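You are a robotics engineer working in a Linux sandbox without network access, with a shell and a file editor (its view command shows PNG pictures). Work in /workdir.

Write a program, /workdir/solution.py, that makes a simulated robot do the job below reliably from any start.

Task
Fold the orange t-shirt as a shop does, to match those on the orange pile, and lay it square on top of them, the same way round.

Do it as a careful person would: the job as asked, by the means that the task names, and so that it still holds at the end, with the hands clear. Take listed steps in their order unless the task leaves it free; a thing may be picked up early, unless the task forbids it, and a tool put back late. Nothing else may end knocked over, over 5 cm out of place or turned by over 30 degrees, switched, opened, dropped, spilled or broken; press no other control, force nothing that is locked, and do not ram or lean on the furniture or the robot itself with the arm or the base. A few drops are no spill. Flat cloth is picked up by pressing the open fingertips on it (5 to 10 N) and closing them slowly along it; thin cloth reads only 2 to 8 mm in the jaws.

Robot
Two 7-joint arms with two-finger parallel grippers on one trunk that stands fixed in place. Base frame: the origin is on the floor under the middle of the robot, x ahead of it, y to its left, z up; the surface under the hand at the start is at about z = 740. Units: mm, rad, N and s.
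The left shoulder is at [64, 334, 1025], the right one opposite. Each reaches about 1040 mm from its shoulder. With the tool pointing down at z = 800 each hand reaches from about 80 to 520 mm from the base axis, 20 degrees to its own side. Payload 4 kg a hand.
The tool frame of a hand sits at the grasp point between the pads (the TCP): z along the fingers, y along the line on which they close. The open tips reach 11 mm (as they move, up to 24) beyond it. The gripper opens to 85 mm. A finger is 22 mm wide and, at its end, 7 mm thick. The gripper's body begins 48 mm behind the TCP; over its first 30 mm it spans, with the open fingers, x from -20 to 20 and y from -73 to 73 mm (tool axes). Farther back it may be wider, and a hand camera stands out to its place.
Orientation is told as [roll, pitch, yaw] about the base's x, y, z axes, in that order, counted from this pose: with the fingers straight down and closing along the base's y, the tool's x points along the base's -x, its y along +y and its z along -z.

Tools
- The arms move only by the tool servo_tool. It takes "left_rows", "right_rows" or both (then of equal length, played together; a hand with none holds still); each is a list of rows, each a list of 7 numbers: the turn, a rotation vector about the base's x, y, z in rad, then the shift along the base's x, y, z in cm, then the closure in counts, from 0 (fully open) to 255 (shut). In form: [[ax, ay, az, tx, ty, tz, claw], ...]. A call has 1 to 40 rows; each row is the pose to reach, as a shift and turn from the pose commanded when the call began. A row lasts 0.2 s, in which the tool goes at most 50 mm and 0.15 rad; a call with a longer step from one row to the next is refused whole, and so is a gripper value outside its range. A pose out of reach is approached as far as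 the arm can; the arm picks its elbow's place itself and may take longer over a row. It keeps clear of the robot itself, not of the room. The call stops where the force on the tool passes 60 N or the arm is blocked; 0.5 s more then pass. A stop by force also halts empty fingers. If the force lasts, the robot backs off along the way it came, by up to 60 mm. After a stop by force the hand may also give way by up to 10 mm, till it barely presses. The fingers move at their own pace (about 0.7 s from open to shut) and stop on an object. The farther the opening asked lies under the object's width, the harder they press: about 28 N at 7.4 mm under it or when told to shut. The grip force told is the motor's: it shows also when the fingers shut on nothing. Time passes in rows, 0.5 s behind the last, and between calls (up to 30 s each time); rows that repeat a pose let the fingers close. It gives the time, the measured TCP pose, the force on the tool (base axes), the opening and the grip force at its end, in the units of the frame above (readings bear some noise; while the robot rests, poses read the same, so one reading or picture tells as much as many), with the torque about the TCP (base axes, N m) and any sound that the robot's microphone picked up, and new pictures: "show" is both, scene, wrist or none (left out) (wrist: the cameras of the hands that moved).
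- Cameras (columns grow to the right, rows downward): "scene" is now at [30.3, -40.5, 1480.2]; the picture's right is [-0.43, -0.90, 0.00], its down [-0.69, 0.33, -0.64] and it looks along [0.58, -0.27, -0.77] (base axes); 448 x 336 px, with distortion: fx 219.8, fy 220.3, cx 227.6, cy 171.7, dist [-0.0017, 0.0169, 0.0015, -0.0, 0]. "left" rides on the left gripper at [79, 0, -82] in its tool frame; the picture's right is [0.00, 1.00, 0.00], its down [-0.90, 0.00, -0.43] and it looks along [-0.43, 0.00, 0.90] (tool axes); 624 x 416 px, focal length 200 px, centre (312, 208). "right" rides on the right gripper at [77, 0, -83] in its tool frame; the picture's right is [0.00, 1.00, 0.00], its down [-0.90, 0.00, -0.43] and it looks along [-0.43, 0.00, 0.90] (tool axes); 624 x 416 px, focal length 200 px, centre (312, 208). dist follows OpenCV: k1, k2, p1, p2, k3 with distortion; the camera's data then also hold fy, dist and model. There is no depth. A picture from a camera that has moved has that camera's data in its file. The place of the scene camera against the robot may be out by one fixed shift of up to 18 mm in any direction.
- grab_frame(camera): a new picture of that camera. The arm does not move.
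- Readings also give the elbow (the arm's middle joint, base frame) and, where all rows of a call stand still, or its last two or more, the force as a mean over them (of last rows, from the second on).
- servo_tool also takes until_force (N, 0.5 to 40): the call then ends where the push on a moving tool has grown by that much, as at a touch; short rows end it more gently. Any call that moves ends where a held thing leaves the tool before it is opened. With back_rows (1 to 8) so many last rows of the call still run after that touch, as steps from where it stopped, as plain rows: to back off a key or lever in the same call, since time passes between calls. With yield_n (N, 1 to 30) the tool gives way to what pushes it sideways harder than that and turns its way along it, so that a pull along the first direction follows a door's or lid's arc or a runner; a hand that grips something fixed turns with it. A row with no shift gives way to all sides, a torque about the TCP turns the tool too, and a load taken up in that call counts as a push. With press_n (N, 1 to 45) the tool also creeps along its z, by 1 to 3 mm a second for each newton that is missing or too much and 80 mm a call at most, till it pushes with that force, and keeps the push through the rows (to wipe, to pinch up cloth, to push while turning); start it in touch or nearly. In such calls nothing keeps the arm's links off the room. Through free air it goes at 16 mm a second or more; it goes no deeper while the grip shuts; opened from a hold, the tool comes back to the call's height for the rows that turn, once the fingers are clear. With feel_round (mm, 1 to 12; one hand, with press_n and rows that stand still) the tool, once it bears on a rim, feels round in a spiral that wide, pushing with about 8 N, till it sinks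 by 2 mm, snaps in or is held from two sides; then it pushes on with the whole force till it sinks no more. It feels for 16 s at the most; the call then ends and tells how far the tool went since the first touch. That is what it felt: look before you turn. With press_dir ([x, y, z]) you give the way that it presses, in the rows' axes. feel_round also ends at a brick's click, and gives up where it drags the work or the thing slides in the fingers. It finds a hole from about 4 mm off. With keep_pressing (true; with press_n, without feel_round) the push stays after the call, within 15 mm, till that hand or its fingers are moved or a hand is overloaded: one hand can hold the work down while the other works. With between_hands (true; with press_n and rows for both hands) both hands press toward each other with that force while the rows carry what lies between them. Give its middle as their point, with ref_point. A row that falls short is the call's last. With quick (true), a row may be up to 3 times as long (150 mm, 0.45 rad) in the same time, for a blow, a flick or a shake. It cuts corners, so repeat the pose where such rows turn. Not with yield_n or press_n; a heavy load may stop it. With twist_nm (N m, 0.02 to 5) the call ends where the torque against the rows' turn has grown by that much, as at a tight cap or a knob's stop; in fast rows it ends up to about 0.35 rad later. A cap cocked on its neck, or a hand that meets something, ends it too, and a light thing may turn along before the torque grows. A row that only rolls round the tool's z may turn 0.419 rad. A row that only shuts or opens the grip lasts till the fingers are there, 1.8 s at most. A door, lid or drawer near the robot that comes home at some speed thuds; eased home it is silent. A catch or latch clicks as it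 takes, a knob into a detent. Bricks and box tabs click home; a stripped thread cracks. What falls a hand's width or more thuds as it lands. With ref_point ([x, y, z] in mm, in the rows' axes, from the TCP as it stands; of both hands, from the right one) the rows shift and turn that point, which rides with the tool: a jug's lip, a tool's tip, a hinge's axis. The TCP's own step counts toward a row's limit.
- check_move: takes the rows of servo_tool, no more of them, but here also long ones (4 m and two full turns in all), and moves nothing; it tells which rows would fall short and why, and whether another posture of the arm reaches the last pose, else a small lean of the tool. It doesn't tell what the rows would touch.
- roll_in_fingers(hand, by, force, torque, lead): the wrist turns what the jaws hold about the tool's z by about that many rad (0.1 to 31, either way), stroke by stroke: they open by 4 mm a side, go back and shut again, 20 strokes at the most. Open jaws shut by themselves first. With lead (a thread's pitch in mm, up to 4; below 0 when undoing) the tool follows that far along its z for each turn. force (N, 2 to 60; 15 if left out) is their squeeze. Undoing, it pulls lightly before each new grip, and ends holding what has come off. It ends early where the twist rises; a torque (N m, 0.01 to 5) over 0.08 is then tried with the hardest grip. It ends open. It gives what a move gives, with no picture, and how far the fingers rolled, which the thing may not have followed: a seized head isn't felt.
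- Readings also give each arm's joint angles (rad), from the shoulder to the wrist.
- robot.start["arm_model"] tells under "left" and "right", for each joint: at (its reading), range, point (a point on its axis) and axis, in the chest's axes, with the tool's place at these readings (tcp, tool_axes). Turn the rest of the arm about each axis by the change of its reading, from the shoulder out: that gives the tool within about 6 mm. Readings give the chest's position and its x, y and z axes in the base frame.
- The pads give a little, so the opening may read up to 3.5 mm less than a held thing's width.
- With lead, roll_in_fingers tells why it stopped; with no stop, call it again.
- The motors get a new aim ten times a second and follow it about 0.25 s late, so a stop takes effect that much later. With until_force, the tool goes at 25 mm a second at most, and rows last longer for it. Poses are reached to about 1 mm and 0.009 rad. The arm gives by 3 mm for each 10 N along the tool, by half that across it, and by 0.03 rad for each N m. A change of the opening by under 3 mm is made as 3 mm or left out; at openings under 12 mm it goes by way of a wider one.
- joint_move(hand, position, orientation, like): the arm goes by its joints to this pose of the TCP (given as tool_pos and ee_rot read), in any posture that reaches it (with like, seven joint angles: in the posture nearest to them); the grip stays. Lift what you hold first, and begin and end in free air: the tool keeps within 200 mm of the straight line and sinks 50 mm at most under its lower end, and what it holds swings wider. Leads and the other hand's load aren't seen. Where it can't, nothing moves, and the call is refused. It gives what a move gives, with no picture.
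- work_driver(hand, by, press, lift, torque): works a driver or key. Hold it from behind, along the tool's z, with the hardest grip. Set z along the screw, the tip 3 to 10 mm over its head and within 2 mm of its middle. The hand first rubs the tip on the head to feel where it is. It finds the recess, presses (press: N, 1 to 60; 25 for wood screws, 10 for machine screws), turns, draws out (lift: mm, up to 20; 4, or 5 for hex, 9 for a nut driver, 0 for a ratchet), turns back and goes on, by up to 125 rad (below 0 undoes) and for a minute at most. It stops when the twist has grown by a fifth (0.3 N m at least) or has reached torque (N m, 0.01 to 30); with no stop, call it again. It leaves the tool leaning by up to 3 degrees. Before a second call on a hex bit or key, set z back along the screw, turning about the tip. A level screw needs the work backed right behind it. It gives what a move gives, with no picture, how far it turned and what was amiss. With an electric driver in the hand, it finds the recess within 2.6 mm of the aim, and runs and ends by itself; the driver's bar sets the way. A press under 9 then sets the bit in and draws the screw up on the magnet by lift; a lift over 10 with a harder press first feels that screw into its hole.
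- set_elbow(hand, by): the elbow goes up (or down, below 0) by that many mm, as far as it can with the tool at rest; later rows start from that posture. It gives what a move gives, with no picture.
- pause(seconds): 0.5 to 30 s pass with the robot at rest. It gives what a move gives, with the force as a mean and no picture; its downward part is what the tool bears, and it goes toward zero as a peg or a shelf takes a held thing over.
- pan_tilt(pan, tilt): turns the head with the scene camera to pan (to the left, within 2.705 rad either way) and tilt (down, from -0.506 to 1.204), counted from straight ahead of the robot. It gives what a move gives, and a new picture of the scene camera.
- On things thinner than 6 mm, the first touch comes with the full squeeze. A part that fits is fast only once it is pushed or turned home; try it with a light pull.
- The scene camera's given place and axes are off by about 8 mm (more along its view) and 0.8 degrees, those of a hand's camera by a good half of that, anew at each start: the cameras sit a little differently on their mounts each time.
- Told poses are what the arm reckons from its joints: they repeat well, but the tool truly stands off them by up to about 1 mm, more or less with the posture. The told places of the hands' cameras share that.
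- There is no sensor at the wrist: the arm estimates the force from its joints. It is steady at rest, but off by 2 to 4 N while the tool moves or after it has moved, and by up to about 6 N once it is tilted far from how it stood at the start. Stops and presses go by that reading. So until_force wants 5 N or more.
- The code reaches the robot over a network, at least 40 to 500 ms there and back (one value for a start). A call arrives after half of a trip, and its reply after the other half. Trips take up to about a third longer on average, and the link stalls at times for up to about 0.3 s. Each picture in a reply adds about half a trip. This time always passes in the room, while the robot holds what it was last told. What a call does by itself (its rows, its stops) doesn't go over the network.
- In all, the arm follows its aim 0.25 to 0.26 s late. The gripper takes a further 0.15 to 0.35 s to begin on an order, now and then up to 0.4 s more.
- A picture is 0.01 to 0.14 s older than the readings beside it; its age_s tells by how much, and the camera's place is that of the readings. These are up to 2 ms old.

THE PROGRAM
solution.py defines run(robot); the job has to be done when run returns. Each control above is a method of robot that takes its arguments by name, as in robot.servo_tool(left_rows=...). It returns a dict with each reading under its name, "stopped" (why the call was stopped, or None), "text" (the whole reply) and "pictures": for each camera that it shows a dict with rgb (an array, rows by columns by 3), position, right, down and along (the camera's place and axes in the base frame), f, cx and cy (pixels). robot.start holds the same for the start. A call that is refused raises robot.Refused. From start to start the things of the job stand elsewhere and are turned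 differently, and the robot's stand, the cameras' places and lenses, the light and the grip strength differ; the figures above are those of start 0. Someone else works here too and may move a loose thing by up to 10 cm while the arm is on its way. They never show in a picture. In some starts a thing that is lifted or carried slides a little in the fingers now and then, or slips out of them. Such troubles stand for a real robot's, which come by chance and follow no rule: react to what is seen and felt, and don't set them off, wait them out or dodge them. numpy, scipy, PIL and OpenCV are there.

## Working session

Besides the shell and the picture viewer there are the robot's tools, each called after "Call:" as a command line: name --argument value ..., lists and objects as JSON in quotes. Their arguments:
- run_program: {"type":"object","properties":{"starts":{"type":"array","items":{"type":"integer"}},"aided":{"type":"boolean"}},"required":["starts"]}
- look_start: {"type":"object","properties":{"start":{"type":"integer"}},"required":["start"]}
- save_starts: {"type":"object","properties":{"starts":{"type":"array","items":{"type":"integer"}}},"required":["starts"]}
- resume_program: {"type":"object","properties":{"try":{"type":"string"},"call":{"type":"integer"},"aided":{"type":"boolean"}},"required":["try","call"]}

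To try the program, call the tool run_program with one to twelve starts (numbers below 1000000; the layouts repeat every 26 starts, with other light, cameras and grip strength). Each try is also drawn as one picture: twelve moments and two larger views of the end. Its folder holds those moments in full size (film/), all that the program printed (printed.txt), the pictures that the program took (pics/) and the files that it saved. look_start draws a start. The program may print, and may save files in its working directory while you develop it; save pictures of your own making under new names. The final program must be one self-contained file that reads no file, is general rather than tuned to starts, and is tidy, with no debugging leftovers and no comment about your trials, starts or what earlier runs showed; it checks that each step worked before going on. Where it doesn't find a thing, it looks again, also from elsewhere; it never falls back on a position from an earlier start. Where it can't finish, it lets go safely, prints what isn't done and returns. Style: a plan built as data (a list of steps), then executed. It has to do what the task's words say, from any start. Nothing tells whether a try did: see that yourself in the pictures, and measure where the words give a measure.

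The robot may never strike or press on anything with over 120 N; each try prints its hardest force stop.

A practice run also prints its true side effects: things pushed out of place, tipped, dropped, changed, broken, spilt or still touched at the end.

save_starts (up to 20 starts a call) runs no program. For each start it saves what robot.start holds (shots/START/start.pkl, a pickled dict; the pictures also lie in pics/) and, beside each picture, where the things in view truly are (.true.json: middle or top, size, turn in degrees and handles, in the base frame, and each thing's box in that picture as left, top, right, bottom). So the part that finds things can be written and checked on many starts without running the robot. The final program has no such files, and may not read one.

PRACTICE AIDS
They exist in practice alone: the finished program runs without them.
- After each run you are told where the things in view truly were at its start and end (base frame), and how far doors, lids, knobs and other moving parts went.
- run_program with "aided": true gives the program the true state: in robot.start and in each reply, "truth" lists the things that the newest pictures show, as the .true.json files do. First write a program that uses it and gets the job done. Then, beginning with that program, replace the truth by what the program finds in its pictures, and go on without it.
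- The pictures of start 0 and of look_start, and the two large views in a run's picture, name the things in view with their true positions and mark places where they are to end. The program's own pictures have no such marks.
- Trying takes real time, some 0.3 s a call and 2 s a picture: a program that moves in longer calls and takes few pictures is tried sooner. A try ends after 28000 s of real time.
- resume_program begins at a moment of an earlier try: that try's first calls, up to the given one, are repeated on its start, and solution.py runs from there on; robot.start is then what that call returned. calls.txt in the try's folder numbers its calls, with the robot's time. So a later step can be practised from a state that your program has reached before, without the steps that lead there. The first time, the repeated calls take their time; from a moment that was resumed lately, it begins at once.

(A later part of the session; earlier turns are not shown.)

View /tmp/m.png

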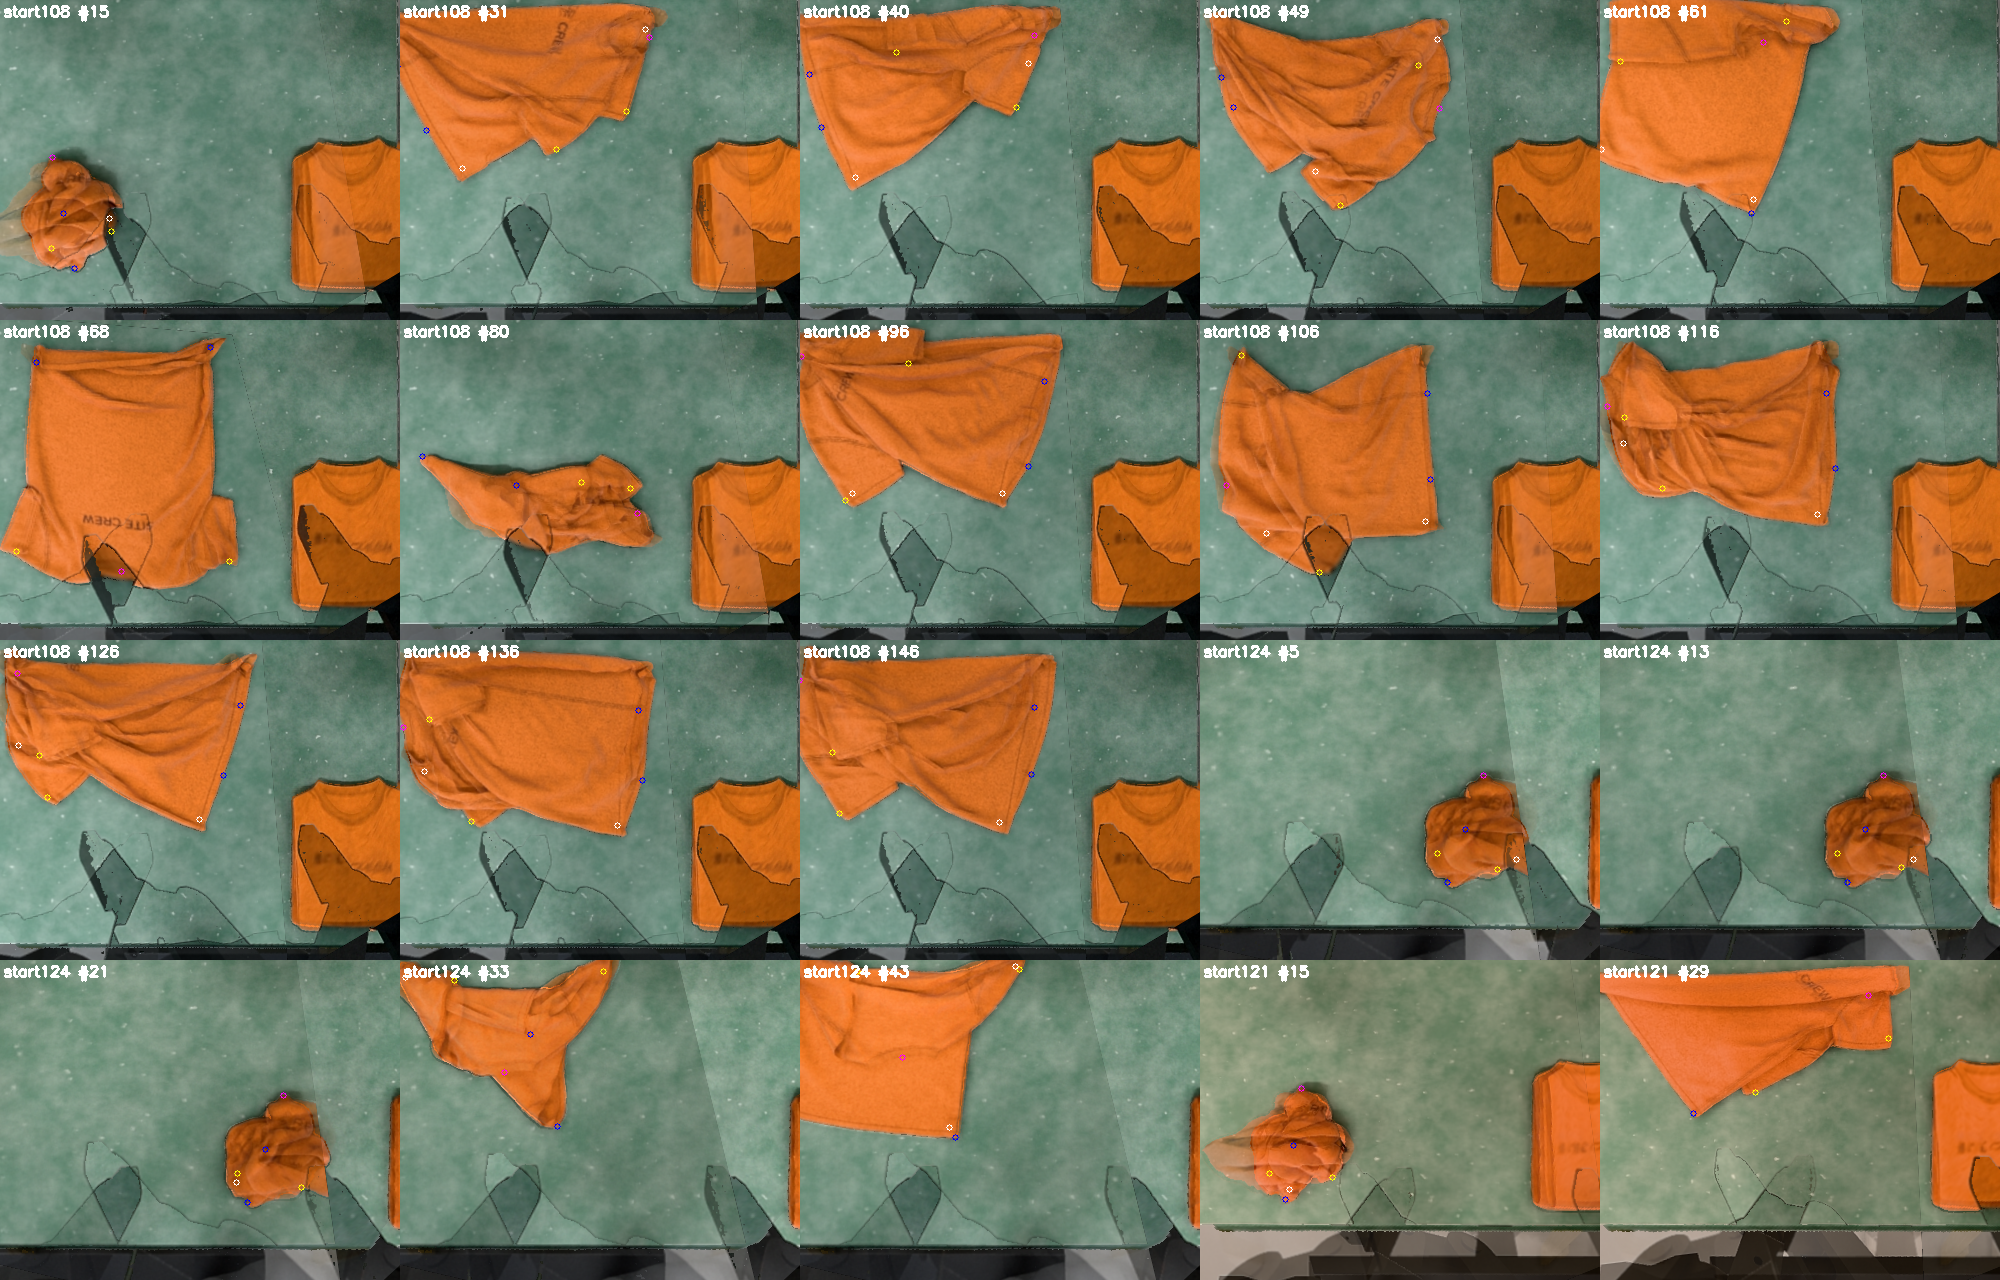

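```bash
cd /workdir; wc -l src/*; cat src/f_job*
```

```text
   58 src/a_head.py
  302 src/b_arms.py
   90 src/c_moves.py
  161 src/c_sight.py
  214 src/d_shapes.py
  169 src/e_site.py
  568 src/f_job.py
   59 src/g_plan.py
 1621 total


# ---------------------------------------------------------------- the job

COLLAR_RIGHT = -90.
SHOULDER_EDGE, SHOULDER_SEAM = vec(582, 245), 191.
SIDE_HELD = 540.
SIDE_SPAN = (40., 590.)
STRIP_WIDTHS = vec(264, 280)
FAR_FOLD, NEAR_FOLD = vec(131, 132), -143.
FOLD_LOSS = 12.
PILE_DISTANCE = 265.
WALL_GAP = 250.
FOLD_DEPTH, PULL_PER_LEAN = 34., .3
AWAY = [(340, 720), (385, 600), (450, 460), (550, 310), (690, 165)]
IN_REACH, DRAWN_TAUT = 880., 960.


@dataclass
class Hold:
    """A way to take the shirt up by one side with both hands. `collar` is its bearing once it is laid again."""
    grips: dict
    collar: float = None
    merit: float = 0.
    last: bool = False

    @property
    def across(self):
        return self.grips[LEFT].point - self.grips[RIGHT].point

    @property
    def span(self):
        """How far apart the hands have to be for the cloth to be taut but not strained."""
        apart = norm(self.across)
        return apart + 15 + np.clip(SIDE_HELD - apart, 0, (.2 if self.last else .1) * apart)

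    def cost(self):
        turn = abs(wrap(bearing(self.across) - 90))
        return contacts(self.grips)[1] + (turn / 60) ** 2 + 100 * (turn > 125) - self.merit


class Job(Site):
    """The steps of the job and their checks."""

    def __init__(self, robot):
        super().__init__(robot)
        self.shirt = self.outline = self.far_edge = self.packet = self.fold_edge = None
        self.hangs = self.guesses = self.lays = 0

    # ---- finding things

    def spot_pile(self, views):
        """Takes the piece of cloth that is most like a folded shirt for the pile."""
        pieces = [piece for piece in TopView(views, *ROOM, (8., PILE_HEIGHT - 5)).pieces(60000.) if len(piece.edge) > 120]
        fits = [FOLDED.fit(piece.edge, Frame(piece.centre, 0.), 90, 40) for piece in pieces]
        self.pile, score = max(fits, key=lambda fit: fit[1], default=(None, 0.))
        if score < .38:
            self.pile = None
        return self.pile is not None

    def measure_table(self, views):
        low, high = TopView(views, *ROOM, (0.,)).table_bounds()
        self.low, self.high = low + 15, high - 15
        self.arms.wall = low[1] - WALL_GAP

    def work_middle(self, pile_y):
        """The y round which a shirt that lies across the table has room."""
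        return min(max(100., pile_y + HALF_WIDTH + 50 + SHIRT_LENGTH / 2), self.high[1] - 100 - SHIRT_LENGTH / 2)

    def aside(self):
        """The y to which the pile has to go to leave room in front of the robot."""
        y, farthest = self.pile.origin[1], min(200., self.high[1] - 100 - SHIRT_LENGTH / 2) - SHIRT_LENGTH / 2 - 50 - HALF_WIDTH
        return y if y < farthest else max(self.low[1] + HALF_WIDTH - 15, farthest - 70)

    def survey(self):
        robot, arms = self.robot, self.arms
        early = self.keep(robot.start)
        if not self.spot_pile(early):
            early = []
            for hand in HANDS:
                arms.swing_to(hand, self.lookout(420, SIDE[hand] * 340))
            for pan in (-.8, 0., .8):
                early += self.keep(robot.pan_tilt(pan=pan, tilt=.85))
            self.look(left=450., right=-340.)
            if not self.spot_pile(early + self.views):
                raise Mishap('the pile is not in sight')
        self.measure_table(early)
        self.middle = self.work_middle(self.aside())
        robot.pan_tilt(pan=math.atan2(self.middle - 60, 620), tilt=.85)
        arms.swing_to(LEFT, self.lookout(420, max(self.middle + 280, arms.tip(RIGHT)[1] + 400)))
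        arms.swing_to(RIGHT, self.lookout(420, max(self.pile.origin[1] + 30, -800.)))
        self.look(x=420., right=max(self.pile.origin[1] + 30, -800.))
        views = self.views + [view for view in early if view.name != 'scene']
        for _ in range(2):
            calibrate(views, self.fixes, self.low, self.high)
        self.measure_table(views)

    def check_survey(self):
        if not self.find_pile():
            raise Mishap('the pile is not where it was first seen')
        turned = self.pile.moved((0, 0), 180)
        if neckline(self.views, turned, PILE_HEIGHT) > .03 + 2 * neckline(self.views, self.pile, PILE_HEIGHT) > .03:
            self.pile = turned

    # ---- moving the pile

    def disturb_pile(self):
        """Notes where the pile belongs before it is first moved."""
        self.look_at_pile()
        if not self.find_pile():
            raise Mishap('the pile is not in sight')
        self.home = self.home or self.pile

    def straighten_pile(self):
        if self.home and abs(wrap(self.pile.angle - self.home.angle)) > 8:
            self.carry_pile(Frame(vec(self.home.origin[0], self.pile.origin[1]), self.home.angle))

    def clear_pile(self):
        """Takes the shirt off the pile again, where it has come to lie on it badly."""
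        arms, pile = self.arms, self.pile
        self.look_at_pile()
        pieces = TopView(self.views, self.low - 60, self.high + 60, (8., 20.)).pieces(15000.)
        if len(pieces) == 1:
            end = pieces[0].farthest(Y)
            grip = self.grip(pile.place((100, 0)), Y, 60.) if self.on_pile(end.point, 80.) else self.corner_grip(end, 32.)
            arms.move({RIGHT: self.lookout(470, grip.point[1] - 480)}, slack=200.)
            pinch(arms, {LEFT: grip})
            y = min(pile.origin[1] + 680, self.high[1] - 200)
            arms.move({LEFT: [Aim(above(grip.point + 80 * Y, 450)), Aim(above((520, y), 700)), Aim(above((540, y), 100))]}, slack=80.)
            self.let_go()
        self.pile_height = PILE_HEIGHT

    def make_room(self):
        if self.pile_height > PILE_HEIGHT:
            self.clear_pile()
        if self.pile.origin[1] - self.aside() > 40:
            self.disturb_pile()
            self.straighten_pile()
            self.push_pile(Frame(vec(self.pile.origin[0], self.aside()), self.pile.angle))
        self.middle = self.work_middle(self.pile.origin[1])
        self.look()

    def check_room(self):
        if self.pile.origin[1] - self.aside() > 60:
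            raise Mishap('the pile is still in the way')

    # ---- opening the shirt out

    def pair(self, x, height, span):
        """Both hands level, `span` apart across the table."""
        y = min(self.middle + 30 + max(span - 620, 0) / 2, self.high[1] - 115 - span / 2)
        return {hand: Aim(above((x, y + SIDE[hand] * span / 2), height), 0., vec(30, 0)) for hand in HANDS}

    def hang(self, piece):
        """Hangs the shirt from one corner, trails it along the table and takes its lowest point with the other hand.

        A shirt that is recognised is hung by a sleeve in the right hand, which untwists it and turns its collar to the
        right, or else by its hem in the left. Hangs in a row try different corners. Returns the length between the hands."""
        arms, choices = self.arms, []
        for corner in piece.corners(6, 25.) or [piece.farthest(-X)]:
            grip, unwished = self.corner_grip(corner, 28., skew=66.), {LEFT: 0., RIGHT: 3.}
            if self.shirt:
                u, v = self.shirt.local(corner.point)
                unwished = {LEFT: 22. + 30. * (u > 100), RIGHT: 50. * (u < 420 or abs(v) < 275)}
            cost, hand = min((contacts({hand: grip})[1] + unwished[hand], hand) for hand in HANDS)
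            choices.append((cost - corner.turn / 20 - norm(corner.point - piece.centre) / 50, hand, grip))
        choices.sort(key=lambda choice: choice[0])
        choices = [choice for choice in choices if choice[0] < choices[0][0] + 20][:3]
        _, hand, grip = choices[self.hangs % len(choices)]
        self.hangs, self.guesses, self.lays = self.hangs + 1, 0, 0
        other, way = OTHER[hand], SIDE[hand]
        x = max(480., self.low[0] + 170)
        end = min(max(self.middle + 370, 520.), self.high[1] + 60) if hand == LEFT else min(self.middle - 330, -230.)
        if way * (arms.tip(other)[1] - grip.point[1]) > -350:
            arms.move({other: self.lookout(420, grip.point[1] - way * 420)}, slack=200.)
        pinch(arms, {hand: grip})
        start = end - way * 630
        watch = self.lookout(x - 90, start - way * 230)
        arms.move({hand: Aim(above((grip.point + (x, start)) / 2, 450), 0.), other: self.lookout(420, min(way * start - 450, way * arms.tip(other)[1]) * way)},
                  {hand: Aim(above((x, start), 860), None, vec(40, 0))}, {'rows': 3}, slack=120.)
        self.keep(arms.move({hand: Aim(above((x, start + way * 60), 760), None, vec(30, 0))},
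                            {hand: Aim(above((x, end), 200)), other: watch}, {'rows': 1}, show='both', slack=80.))
        self.views = [view for view in self.views if view.name != hand]
        tail = min((piece.farthest(-way * Y) for piece in self.cloth((2., 14.))[1]), key=lambda corner: way * corner.point[1])
        pinch(arms, {other: self.corner_grip(tail, 28., skew=66.)})
        return norm((arms.tip(LEFT) - arms.tip(RIGHT))[:2]) + 85

    def guessed_holds(self, piece):
        """Holds for an outline that is not recognised.

        A broad one is taken by its near corners. A triangle has a hem corner at its sharper end and a sleeve at its apex."""
        if piece.area > .65 * SHIRT.area:
            yield Hold({hand: self.corner_grip(piece.farthest(vec(-1, .8 * SIDE[hand])), 32.) for hand in HANDS})
        elif piece.area > .33 * SHIRT.area and np.ptp(piece.points[:, 1]) > 600:
            ends = {hand: piece.farthest(vec(.3, SIDE[hand])) for hand in HANDS}
            sharp = min(HANDS, key=lambda h: np.ptp(piece.points[np.abs(piece.points[:, 1] - ends[h].point[1]) < 150, 0]))
            apex = piece.farthest(-X).point
            shoulder = piece.corner_at(apex + 130 * unit(ends[OTHER[sharp]].point - apex), 4)
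            yield Hold({sharp: self.corner_grip(ends[sharp], 32.), OTHER[sharp]: self.corner_grip(shoulder, 28.)}, SIDE[sharp] * COLLAR_RIGHT)

    def hem_corner(self, piece, frame, side):
        point = frame.place((0, side * HALF_HEM))
        near = [corner for corner in piece.corners() if norm(corner.point - point) < 75]
        return min(near, key=lambda corner: norm(corner.point - point), default=None)

    def shoulder(self, piece, frame, side):
        """Where a sleeve's top edge begins. A pleat draws that out of place, so it is kept a seam's length from the collar."""
        outline = frame.local(piece.points) * (1, side)
        offs = np.linalg.norm(outline - SHOULDER_EDGE, axis=1)
        best = np.argmin(offs) if offs.min() < 35 else np.argmax(outline @ (1, .8))
        tips = [frame.local(corner.point) * (1, side) for corner in piece.corners(4, 31.)]
        tip = max((uv for uv in tips if uv[0] > 590 and 20 < uv[1] < 200), key=lambda uv: uv[1], default=None)
        if tip is not None and piece.area > .62 * SHIRT.area and norm(outline[best] - tip) < SHOULDER_SEAM - 20:
            best = np.argmin(np.abs(np.linalg.norm(outline - tip, axis=1) - SHOULDER_SEAM) + 1000 * (outline[:, 1] < tip[1] + 60))
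        return piece.corner_at(piece.points[best], 4)

    def shirt_holds(self, top, piece, frame, hem_hand, face_up):
        """Holds by the hem and the shoulder of either side. The last one lays a flat shirt face down, collar to the right."""
        for side in (1, -1):
            hem = self.hem_corner(piece, frame, side)
            if hem:
                whole = fullness(top, piece, frame, side)
                if whole > .65 and piece.area > .75 * SHIRT.area:
                    hem = replace(hem, out=unit(hem.out - frame.axes[0]))
                grips = {hem_hand: self.corner_grip(hem, 32.), OTHER[hem_hand]: self.corner_grip(self.shoulder(piece, frame, side), 28.)}
                flat = whole > .87 and piece.area > .75 * SHIRT.area and piece.distance(frame.place(SHOULDER_EDGE * (1, side))) < 35
                last = flat and hem_hand == LEFT and face_up == (side < 0)
                far = (frame.axes[1] @ X) * side > .7
                yield Hold(grips, SIDE[hem_hand] * COLLAR_RIGHT, 12 * whole + 2 * last - 3 * far, last)

    def lift(self, height, span):
        """Lifts what both hands hold, brings them level and draws them `span` apart."""
        arms = self.arms
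        middle, across = (arms.tip(LEFT) + arms.tip(RIGHT)) / 2, arms.tip(LEFT) - arms.tip(RIGHT)
        goal = sum(aim.tip for aim in self.pair(520, height, span).values()) / 2
        turn, yaws = wrap(90 - bearing(across)), {hand: arms.aim[hand].yaw for hand in HANDS}
        legs = []
        for share, rise in ((.1, .3), (.45, .65), (.8, .9), (1., 1.)):
            length, drop = norm(across) + share * (span - norm(across)), (1 - rise) * across[2]
            half = np.append(toward(bearing(across) + share * turn) * math.sqrt(length ** 2 - drop ** 2), drop) / 2
            centre = middle + vec(share, share, rise) * (goal - middle)
            legs.append({hand: Aim(centre + SIDE[hand] * half, (1 - share) * yaws[hand], share * vec(50, 0)) for hand in HANDS})
        arms.move(*legs, {'rows': 2}, slack=60.)

    def lay_away(self, span, top, reach):
        """Trails the shirt onto the table, away from the robot; the hands end low at its far edge.

        It is swung back while it hangs clear, and touches down as it moves away, so that no sleeve gets under it."""
        self.lift(top, span)
        shift = max(self.low[0] - 330, 0.)
        far = min(reach + shift, self.high[0] - 55)
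        while far > 700 and max(least_strain(hand, aim.tip) for hand, aim in self.pair(far + 25, 60, span).items()) > .3:
            far -= 10
        shift += np.clip(far - IN_REACH - shift, -30., 0.)
        legs = [self.pair(x + shift, height, span) for x, height in AWAY if height <= top]
        self.keep(self.arms.move(*legs, {'speed': 300, **self.pair(far, 110, span)}, {'rows': 1}, show='scene', slack=50.))

    def recognise(self, piece):
        """The frame of a shirt as it was laid, leaving out its rolled far edge, and how well the rest fits."""
        edge = piece.edge[piece.edge[:, 0] < np.percentile(piece.points[:, 0], 97) - 60]
        if len(edge) < 100:
            return None, 0.
        fits = [SHIRT.fit(edge, Frame(piece.centre - SHIRT.middle, 0.), 180, 180, True)]
        if self.shirt:
            frame, score = SHIRT.fit(edge, self.shirt, 15, 70, True)
            fits.append((frame, score + .08))
        return max(fits, key=lambda fit: fit[1])

    def choose_hold(self, last):
        """The best two-handed hold for the shirt as it lies now, other than at the `last` places held.

        There is none for a shirt that lies open with its collar to the left, or face up with a pleat in it:
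        laying it over again would only twist it more, so it has to be hung anew."""
        self.find_pile()
        top, (piece, *_) = self.cloth()
        holds = []

        def useful(hold):
< truncated lines 289-323 >
...': 3, **{hand: Aim(gap=34.) for hand in HANDS}},
                      {hand: Aim(arms.tip(hand) + vec(-10, SIDE[hand] * 25, 110)) for hand in HANDS})
        raise Mishap('the shirt would not lie flat')

    def check_open(self):
        if len(self.arms.holding) < 2:
            raise Mishap('the shirt is no longer in the hands')
        edge = np.vstack([piece.edge for piece in self.cloth()[1]])
        edge = edge[self.shirt.local(edge)[:, 1] < 60]
        frame, score = SHIRT.fit(edge, self.shirt, 10, 60, True) if len(edge) > 100 else (None, 0.)
        if score < .3:
            raise Mishap('the shirt does not lie flat')
        self.shirt = spine(edge, frame, 60)[0]
        if min(self.shirt.local(self.arms.tip(hand))[1] for hand in HANDS) < 112:
            raise Mishap('the edge in the hands is rolled up')

    # ---- folding

    def finish_flap(self, side, goal):
        """Looks at the fold of a flap that is still in the hands, draws it in to the `goal` line and lets go."""
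        arms, frame = self.arms, self.shirt
        inward = -side * frame.axes[1]
        for turn in range(3):
            try:
                excess = side * (border(self.cloth((3., 16.))[1], frame, 1, side, SIDE_SPAN) - goal)
            except Mishap:
                excess = vec(10, 10) * (turn == 0)
            if turn and excess.max() < 5:
                break
            pulls = {hand: np.clip(1.9 * np.interp(frame.local(arms.tip(hand))[0], SIDE_SPAN, excess), -8, 70) for hand in HANDS}
            self.keep(arms.move({'speed': 100, **{hand: replace(arms.aim[hand], tip=above(arms.tip(hand)[:2] + pull * inward, 20))
                                                  for hand, pull in pulls.items()}}, {'rows': 1}, show='both'))
        self.look(*release(arms, inward), x=frame.origin[0] - 150)

    def fold_far_side(self):
        """Brings the edge that is still in the hands back over the shirt."""
        arms, frame, legs = self.arms, self.shirt, {}
        for hand in HANDS:
            u, v = frame.local(arms.tip(hand))
            end = min(250 - v, v - 10)
            legs[hand] = [Aim(above(frame.place((u, place)), height), None, vec(lean, 0))
                          for place, height, lean in (((v + end) / 2, 75, 30), (end + 10, 48, 35), (end, 28, 40))]
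        self.keep(arms.move({'speed': 200, **legs}, {'rows': 1}, show='both'))
        self.finish_flap(1, FAR_FOLD)

    def check_far_side(self):
        top, (piece, *_) = self.cloth((3., 10.))
        frame, score = SHIRT.fit(piece.edge[self.shirt.local(piece.edge)[:, 1] < 100], self.shirt, 10, 60, True)
        self.shirt, length, collar = spine(piece.edge, frame, 110)
        self.far_edge, self.outline = border([piece], self.shirt, 1, 1, SIDE_SPAN), piece
        if shows_print(self.views, frame.moved((PRINT_U, 0))):
            raise Mishap('the shirt lies face up')
        if score < .4 or collar < .73 or fullness(top, piece, frame, -1) < .8 or abs(length - NECK_U) > 24:
            raise Mishap('the shirt does not lie flat')
        if np.abs(self.far_edge - STRIP_WIDTHS / 2).max() > 27:
            raise Mishap('the far side is not folded in straight')

    def fold_sleeve(self):
        """Lays the near sleeve in on the back, so that the side, folded next, wraps it."""
        arms, frame = self.arms, self.shirt
        pinch(arms, {RIGHT: self.corner_grip(self.outline.farthest(vec(.2, -1) @ frame.axes), 30., skew=88.)})
        u, v = frame.local(arms.tip(RIGHT))
        end = frame.place((u, max(-2 * HALF_HEM - v, v + 110)))
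        arms.move({'speed': 180, RIGHT: arc(arms.tip(RIGHT)[:2], end, 35, (25, 20))})
        self.look(*release(arms, frame.axes[1]), x=frame.origin[0] - 200)

    def check_sleeve(self):
        self.outline = piece = self.cloth((3., 10.))[1][0]
        if self.shirt.local(piece.points)[:, 1].min() < -HALF_HEM - 45:
            raise Mishap('the near sleeve is not folded in')
        if np.abs(border([piece], self.shirt, 1, 1, SIDE_SPAN) - self.far_edge).max() > 20:
            raise Mishap('the shirt has moved')
        if not self.hem_corner(piece, self.shirt, -1):
            raise Mishap('the near corner of the hem is not in sight')

    def strip_x(self):
        """The x along which the narrow shirt is folded and stacked."""
        return max(520., self.low[0] + HALF_WIDTH + 30)

    def fold_near_side(self):
        """Takes the near side at the hem and the shoulder, draws the shirt nearer by it and folds it in."""
        arms, frame, piece = self.arms, self.shirt, self.outline
        hem, shoulder = self.hem_corner(piece, frame, -1), piece.corner_at(frame.place((570, -HALF_HEM)), 6)
        pinch(arms, {LEFT: self.corner_grip(hem, 32.), RIGHT: self.corner_grip(shoulder, 30.)})
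        held = {hand: frame.local(arms.tip(hand)) for hand in HANDS}
        outline = Pattern(frame.local(piece.points))
        nearer = Frame(vec(self.strip_x(), frame.origin[1]), COLLAR_RIGHT)
        taut = {LEFT: vec(-8, 0), RIGHT: vec(12, 0)}
        self.keep(arms.move({'speed': 160, **{hand: [Aim(above(at.place(uv + taut[hand]), 45)) for at in (frame, nearer)]
                                              for hand, uv in held.items()}}, {'rows': 1}, show='scene'))
        edge = np.vstack([part.edge for part in self.cloth((3., 10.))[1]])
        edge = edge[nearer.local(edge)[:, 1] > -60]
        seen, score = outline.fit(edge, nearer, 5, 30) if len(edge) > 60 else (None, 0.)
        self.shirt = frame = seen if score > .5 else nearer
        goal, legs = vec(self.far_edge[0] - STRIP_WIDTHS[0], NEAR_FOLD), {}
        for hand, (u, v) in held.items():
            line = np.interp(u, SIDE_SPAN, goal) - 8
            legs[hand] = arc(arms.tip(hand)[:2], frame.place((u + taut[hand][0] / 2, 2 * line - v)), .8 * (line - v) - 25, (45, 32))
        self.keep(arms.move({'speed': 220, **legs}, {'rows': 1}, show='both'))
        self.finish_flap(-1, goal)

    def straight(self, pieces, frame, span):
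        """The frame midway between the shirt's long edges, and its widths at both ends of a span."""
        far, near = (border(pieces, frame, 1, sign, span) for sign in (1, -1))
        a, b = np.column_stack([span, (far + near) / 2])
        return frame.moved(a - a[0] * (b - a) / (b - a)[0], bearing(b - a)), far - near

    def check_strip(self):
        self.outline = piece = self.cloth((3., 14.))[1][0]
        frame, widths = self.straight([piece], self.shirt, SIDE_SPAN)
        self.shirt = frame = frame.moved((border([piece], frame, 0, -1, (-110, 110)).mean(), 0))
        uv = frame.local(piece.points)
        if (np.abs(widths - STRIP_WIDTHS).max() > 25 or np.abs(uv[:, 1]).max() > widths.max() / 2 + 22
                or abs(uv[:, 0].max() - SHIRT_LENGTH) > 35):
            raise Mishap('the sides are not folded in straight')
        if np.ptp(uv[uv[:, 0] > SIDE_SPAN[1], 1]) < STRIP_WIDTHS[1] - 37:
            raise Mishap('the shoulders are folded in too far')

    def end_grips(self, frame, spots, outs, onward, **options):
        """Two grips side by side at one end of the shirt, in the hands that reach them and the places `onward` best."""
        choices = []
        for sides in ({LEFT: -1, RIGHT: 1}, {LEFT: 1, RIGHT: -1}):
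            grips = {hand: self.grip(frame.place(spots[side]), outs[side] @ frame.axes, **options) for hand, side in sides.items()}
            aims, cost = contacts(grips)
            legs = [{hand: Aim(above(grip.point + shift, height)) for hand, grip in grips.items()} for shift, height in onward]
            start = {hand: complete(hand, self.arms.aim[hand], aim) for hand, (aim, _) in aims.items()}
            choices.append((cost + 20 * route(start, legs)[2], grips))
        return min(choices, key=lambda choice: choice[0])[1]

    def fold_length(self):
        """Takes both shoulders, draws the strip along by them and lays them over on the hem."""
        arms, frame = self.arms, self.shirt
        length = frame.local(self.outline.points)[:, 0].max()
        hem_y = max(np.clip(self.low[1] + 850, min(290., self.high[1] - 110), 400.), self.pile.origin[1] + PILE_DISTANCE + 300)
        draw, u = max(frame.origin[1] - hem_y, 0.), length - 62
        end = length - FOLD_LOSS - 4 * HALF_LENGTH + 62 + 8
        ahead = frame.axes[0]
        grips = self.end_grips(frame, {side: (u, side * 108) for side in (1, -1)}, {side: vec(1, .5 * side) for side in (1, -1)},
                               [((draw - 40) * ahead, 120), ((draw + end - u) * ahead, 30)], gap=56.)
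        pinch(arms, grips)
        held = {hand: frame.local(arms.tip(hand))[1] * 1.05 for hand in HANDS}
        frame = frame.moved((draw, 0))
        self.keep(arms.move({'speed': 160, **{hand: Aim(above(frame.place((u - 35, v)), 120)) for hand, v in held.items()}},
                            {'rows': 1}, show='scene'))
        try:
            pieces = self.cloth((3., 14.))[1]
            frame = frame.moved((np.clip(border(pieces, frame, 0, -1, (-110, 110)).mean(), -40, 40), 0))
            seen = self.straight(pieces, frame, (30., 330.))[0]
            if draw > 60 and norm(seen.origin - frame.origin) < 35 and abs(seen.angle - frame.angle) < 6:
                frame = seen
        except Mishap:
            pass
        arms.move({'speed': 220, **{hand: arc(arms.tip(hand)[:2], frame.place((end, v)), .8 * (u - end) / 2 - 70, (120, 26), 10)
                                    for hand, v in held.items()}})
        self.packet = frame.moved((end - 62 + HALF_LENGTH, 0), 180)
        self.look(*release(arms, -ahead), x=400., left=self.packet.origin[1] + 200, right=self.packet.origin[1] - 200)

    def check_packet(self):
        """The collar may still be tucked under and make it short; being drawn along brings that out."""
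        piece = self.cloth((4., 28.))[1][0]
        frame, widths = self.straight([piece], Frame(piece.centre, self.packet.angle), (-140, 110))
        fold = border([piece], frame, 0, -1, (-115, 115))
        self.packet, self.fold_edge = frame.moved((fold.mean() + HALF_LENGTH, 0)), fold - fold.mean() - HALF_LENGTH
        if np.abs(widths - 2 * HALF_WIDTH).max() > 30 or not -55 < self.packet.local(piece.points)[:, 0].max() - HALF_LENGTH < 25:
            raise Mishap('the folded shirt is not the size of those on the pile')
        if not shows_print(self.views, self.packet.moved((-25, 0)), 28.):
            raise Mishap('the front of the folded shirt is not up')

    # ---- stacking

    def berth(self):
        """Where the pile stands in line with the folded shirt, ready for it."""
        return self.packet.moved((-HALF_LENGTH - PILE_DISTANCE, 0))

    def turn_pile(self):
        self.disturb_pile()
        goal = self.berth()
        if abs(wrap(self.pile.angle - goal.angle)) > 45 and goal.origin[1] - self.pile.origin[1] > 50:
            self.push_pile(Frame(vec(self.pile.origin[0], goal.origin[1]), self.pile.angle))
        self.carry_pile(goal)

    def check_berth(self):
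        self.check_packet()
        if abs(self.packet.local(self.pile.origin)[1]) > 18 or abs(wrap(self.pile.angle - self.packet.angle)) > 5:
            raise Mishap('the pile is not in line with the folded shirt')

    def stack(self):
        """Draws the folded shirt up onto the pile by its fold. A hand that leans takes up cloth, so it stops short."""
        arms, packet, pile = self.arms, self.packet, self.pile
        spots = {side: (edge + FOLD_DEPTH, side * 115) for side, edge in zip((-1, 1), self.fold_edge)}
        pinch(arms, self.end_grips(packet, spots, {side: vec(-1, 0) for side in spots},
                                   [(pile.origin - packet.origin, PILE_HEIGHT + 10)], gap=FOLD_DEPTH + 24, skew=0.))
        legs, ends = {}, {}
        for hand in HANDS:
            u, v = packet.local(arms.tip(hand))
            ends[hand] = end = vec(u - spots[np.sign(v)][0] + FOLD_DEPTH - 14 - HALF_LENGTH, v + 4)
            legs[hand] = [Aim(above(packet.place((u - 45, v)), 90))] + [
                Aim(above(pile.place(end + (ahead, 0)), height)) for ahead, height in ((320, 125), (130, 125), (55, 85))]
        self.pile_height = 1.5 * PILE_HEIGHT
        arms.move({'speed': 150, **legs})
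        leans = {hand: arms.aim[hand].lean for hand in HANDS}
        arms.move({'speed': 100, **{hand: Aim(above(pile.place(ends[hand] - (PULL_PER_LEAN * lean @ pile.axes[0], 0)), PILE_HEIGHT + 12),
                                              None, lean) for hand, lean in leans.items()}})
        self.look_at_pile(*release(arms, -pile.axes[0]))

    def overhang(self):
        """How far the shirt stands out over the pile, lengthwise and sideways."""
        overhead = [view for view in self.views if view.name == RIGHT]
        pieces = TopView(overhead, self.pile.origin - 450, self.pile.origin + 450, (PILE_HEIGHT + 17,)).pieces(15000.)
        if len(pieces) != 1:
            raise Mishap('the shirt is not on the pile')
        return np.abs(self.pile.local(pieces[0].points)).max(0) - (HALF_LENGTH, HALF_WIDTH)

    def check_stack(self):
        if np.any(self.overhang() > (26, 45)):
            raise Mishap('the shirt does not lie square on the pile')

    def neck_on_pile(self):
        """Looks closely at the collar of the shirt on the pile; returns where its neck lies in the pile's frame."""
        spot = self.pile.place((90, 0)) - 45 * X
        views = self.keep(self.arms.move({RIGHT: Aim(above(spot, 190), 0., vec(25, 0), gap=OPEN)}, {'rows': 2}, show='wrist', slack=60.))
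        return find_collar(views[0], self.pile, PILE_HEIGHT + 9)[0]

    def centre_collar(self):
        """Where the collar has swung to one side, pinches the other shoulder and draws it across."""
        arms, pile = self.arms, self.pile
        off = self.neck_on_pile()[1]
        if 16 < abs(off) < 60:
            way = -np.sign(off) * pile.axes[1]
            pinch(arms, {RIGHT: self.grip(pile.place((112, 0)) + min(84., 104 - abs(off)) * way, way, 44., skew=22.)})
            arms.move({'speed': 60, RIGHT: replace(arms.aim[RIGHT], tip=arms.tip(RIGHT) + np.append(abs(off) * way, -10))})
            arms.move(*release(arms, way))

    def check_collar(self):
        u, v = self.neck_on_pile()
        self.look_at_pile()
        if u < 130 or abs(v) > 21:
            raise Mishap('the collar is not over that of the pile')
        if self.overhang().max() > 26:
            raise Mishap('the shirt does not lie square on the pile')

    def put_pile_back(self):
        self.look_at_pile()
        self.find_pile()
        self.straighten_pile()
        if abs(self.pile.origin[1] - self.home.origin[1]) > 15:
            self.push_pile(self.home)
        if self.pile_is_off():
            self.carry_pile(self.home)

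    def pile_is_off(self):
        return norm(self.pile.origin - self.home.origin) > 30 or abs(wrap(self.pile.angle - self.home.angle)) > 10

    def check_home(self):
        if self.pile_is_off():
            raise Mishap('the pile is not back in its place')
```

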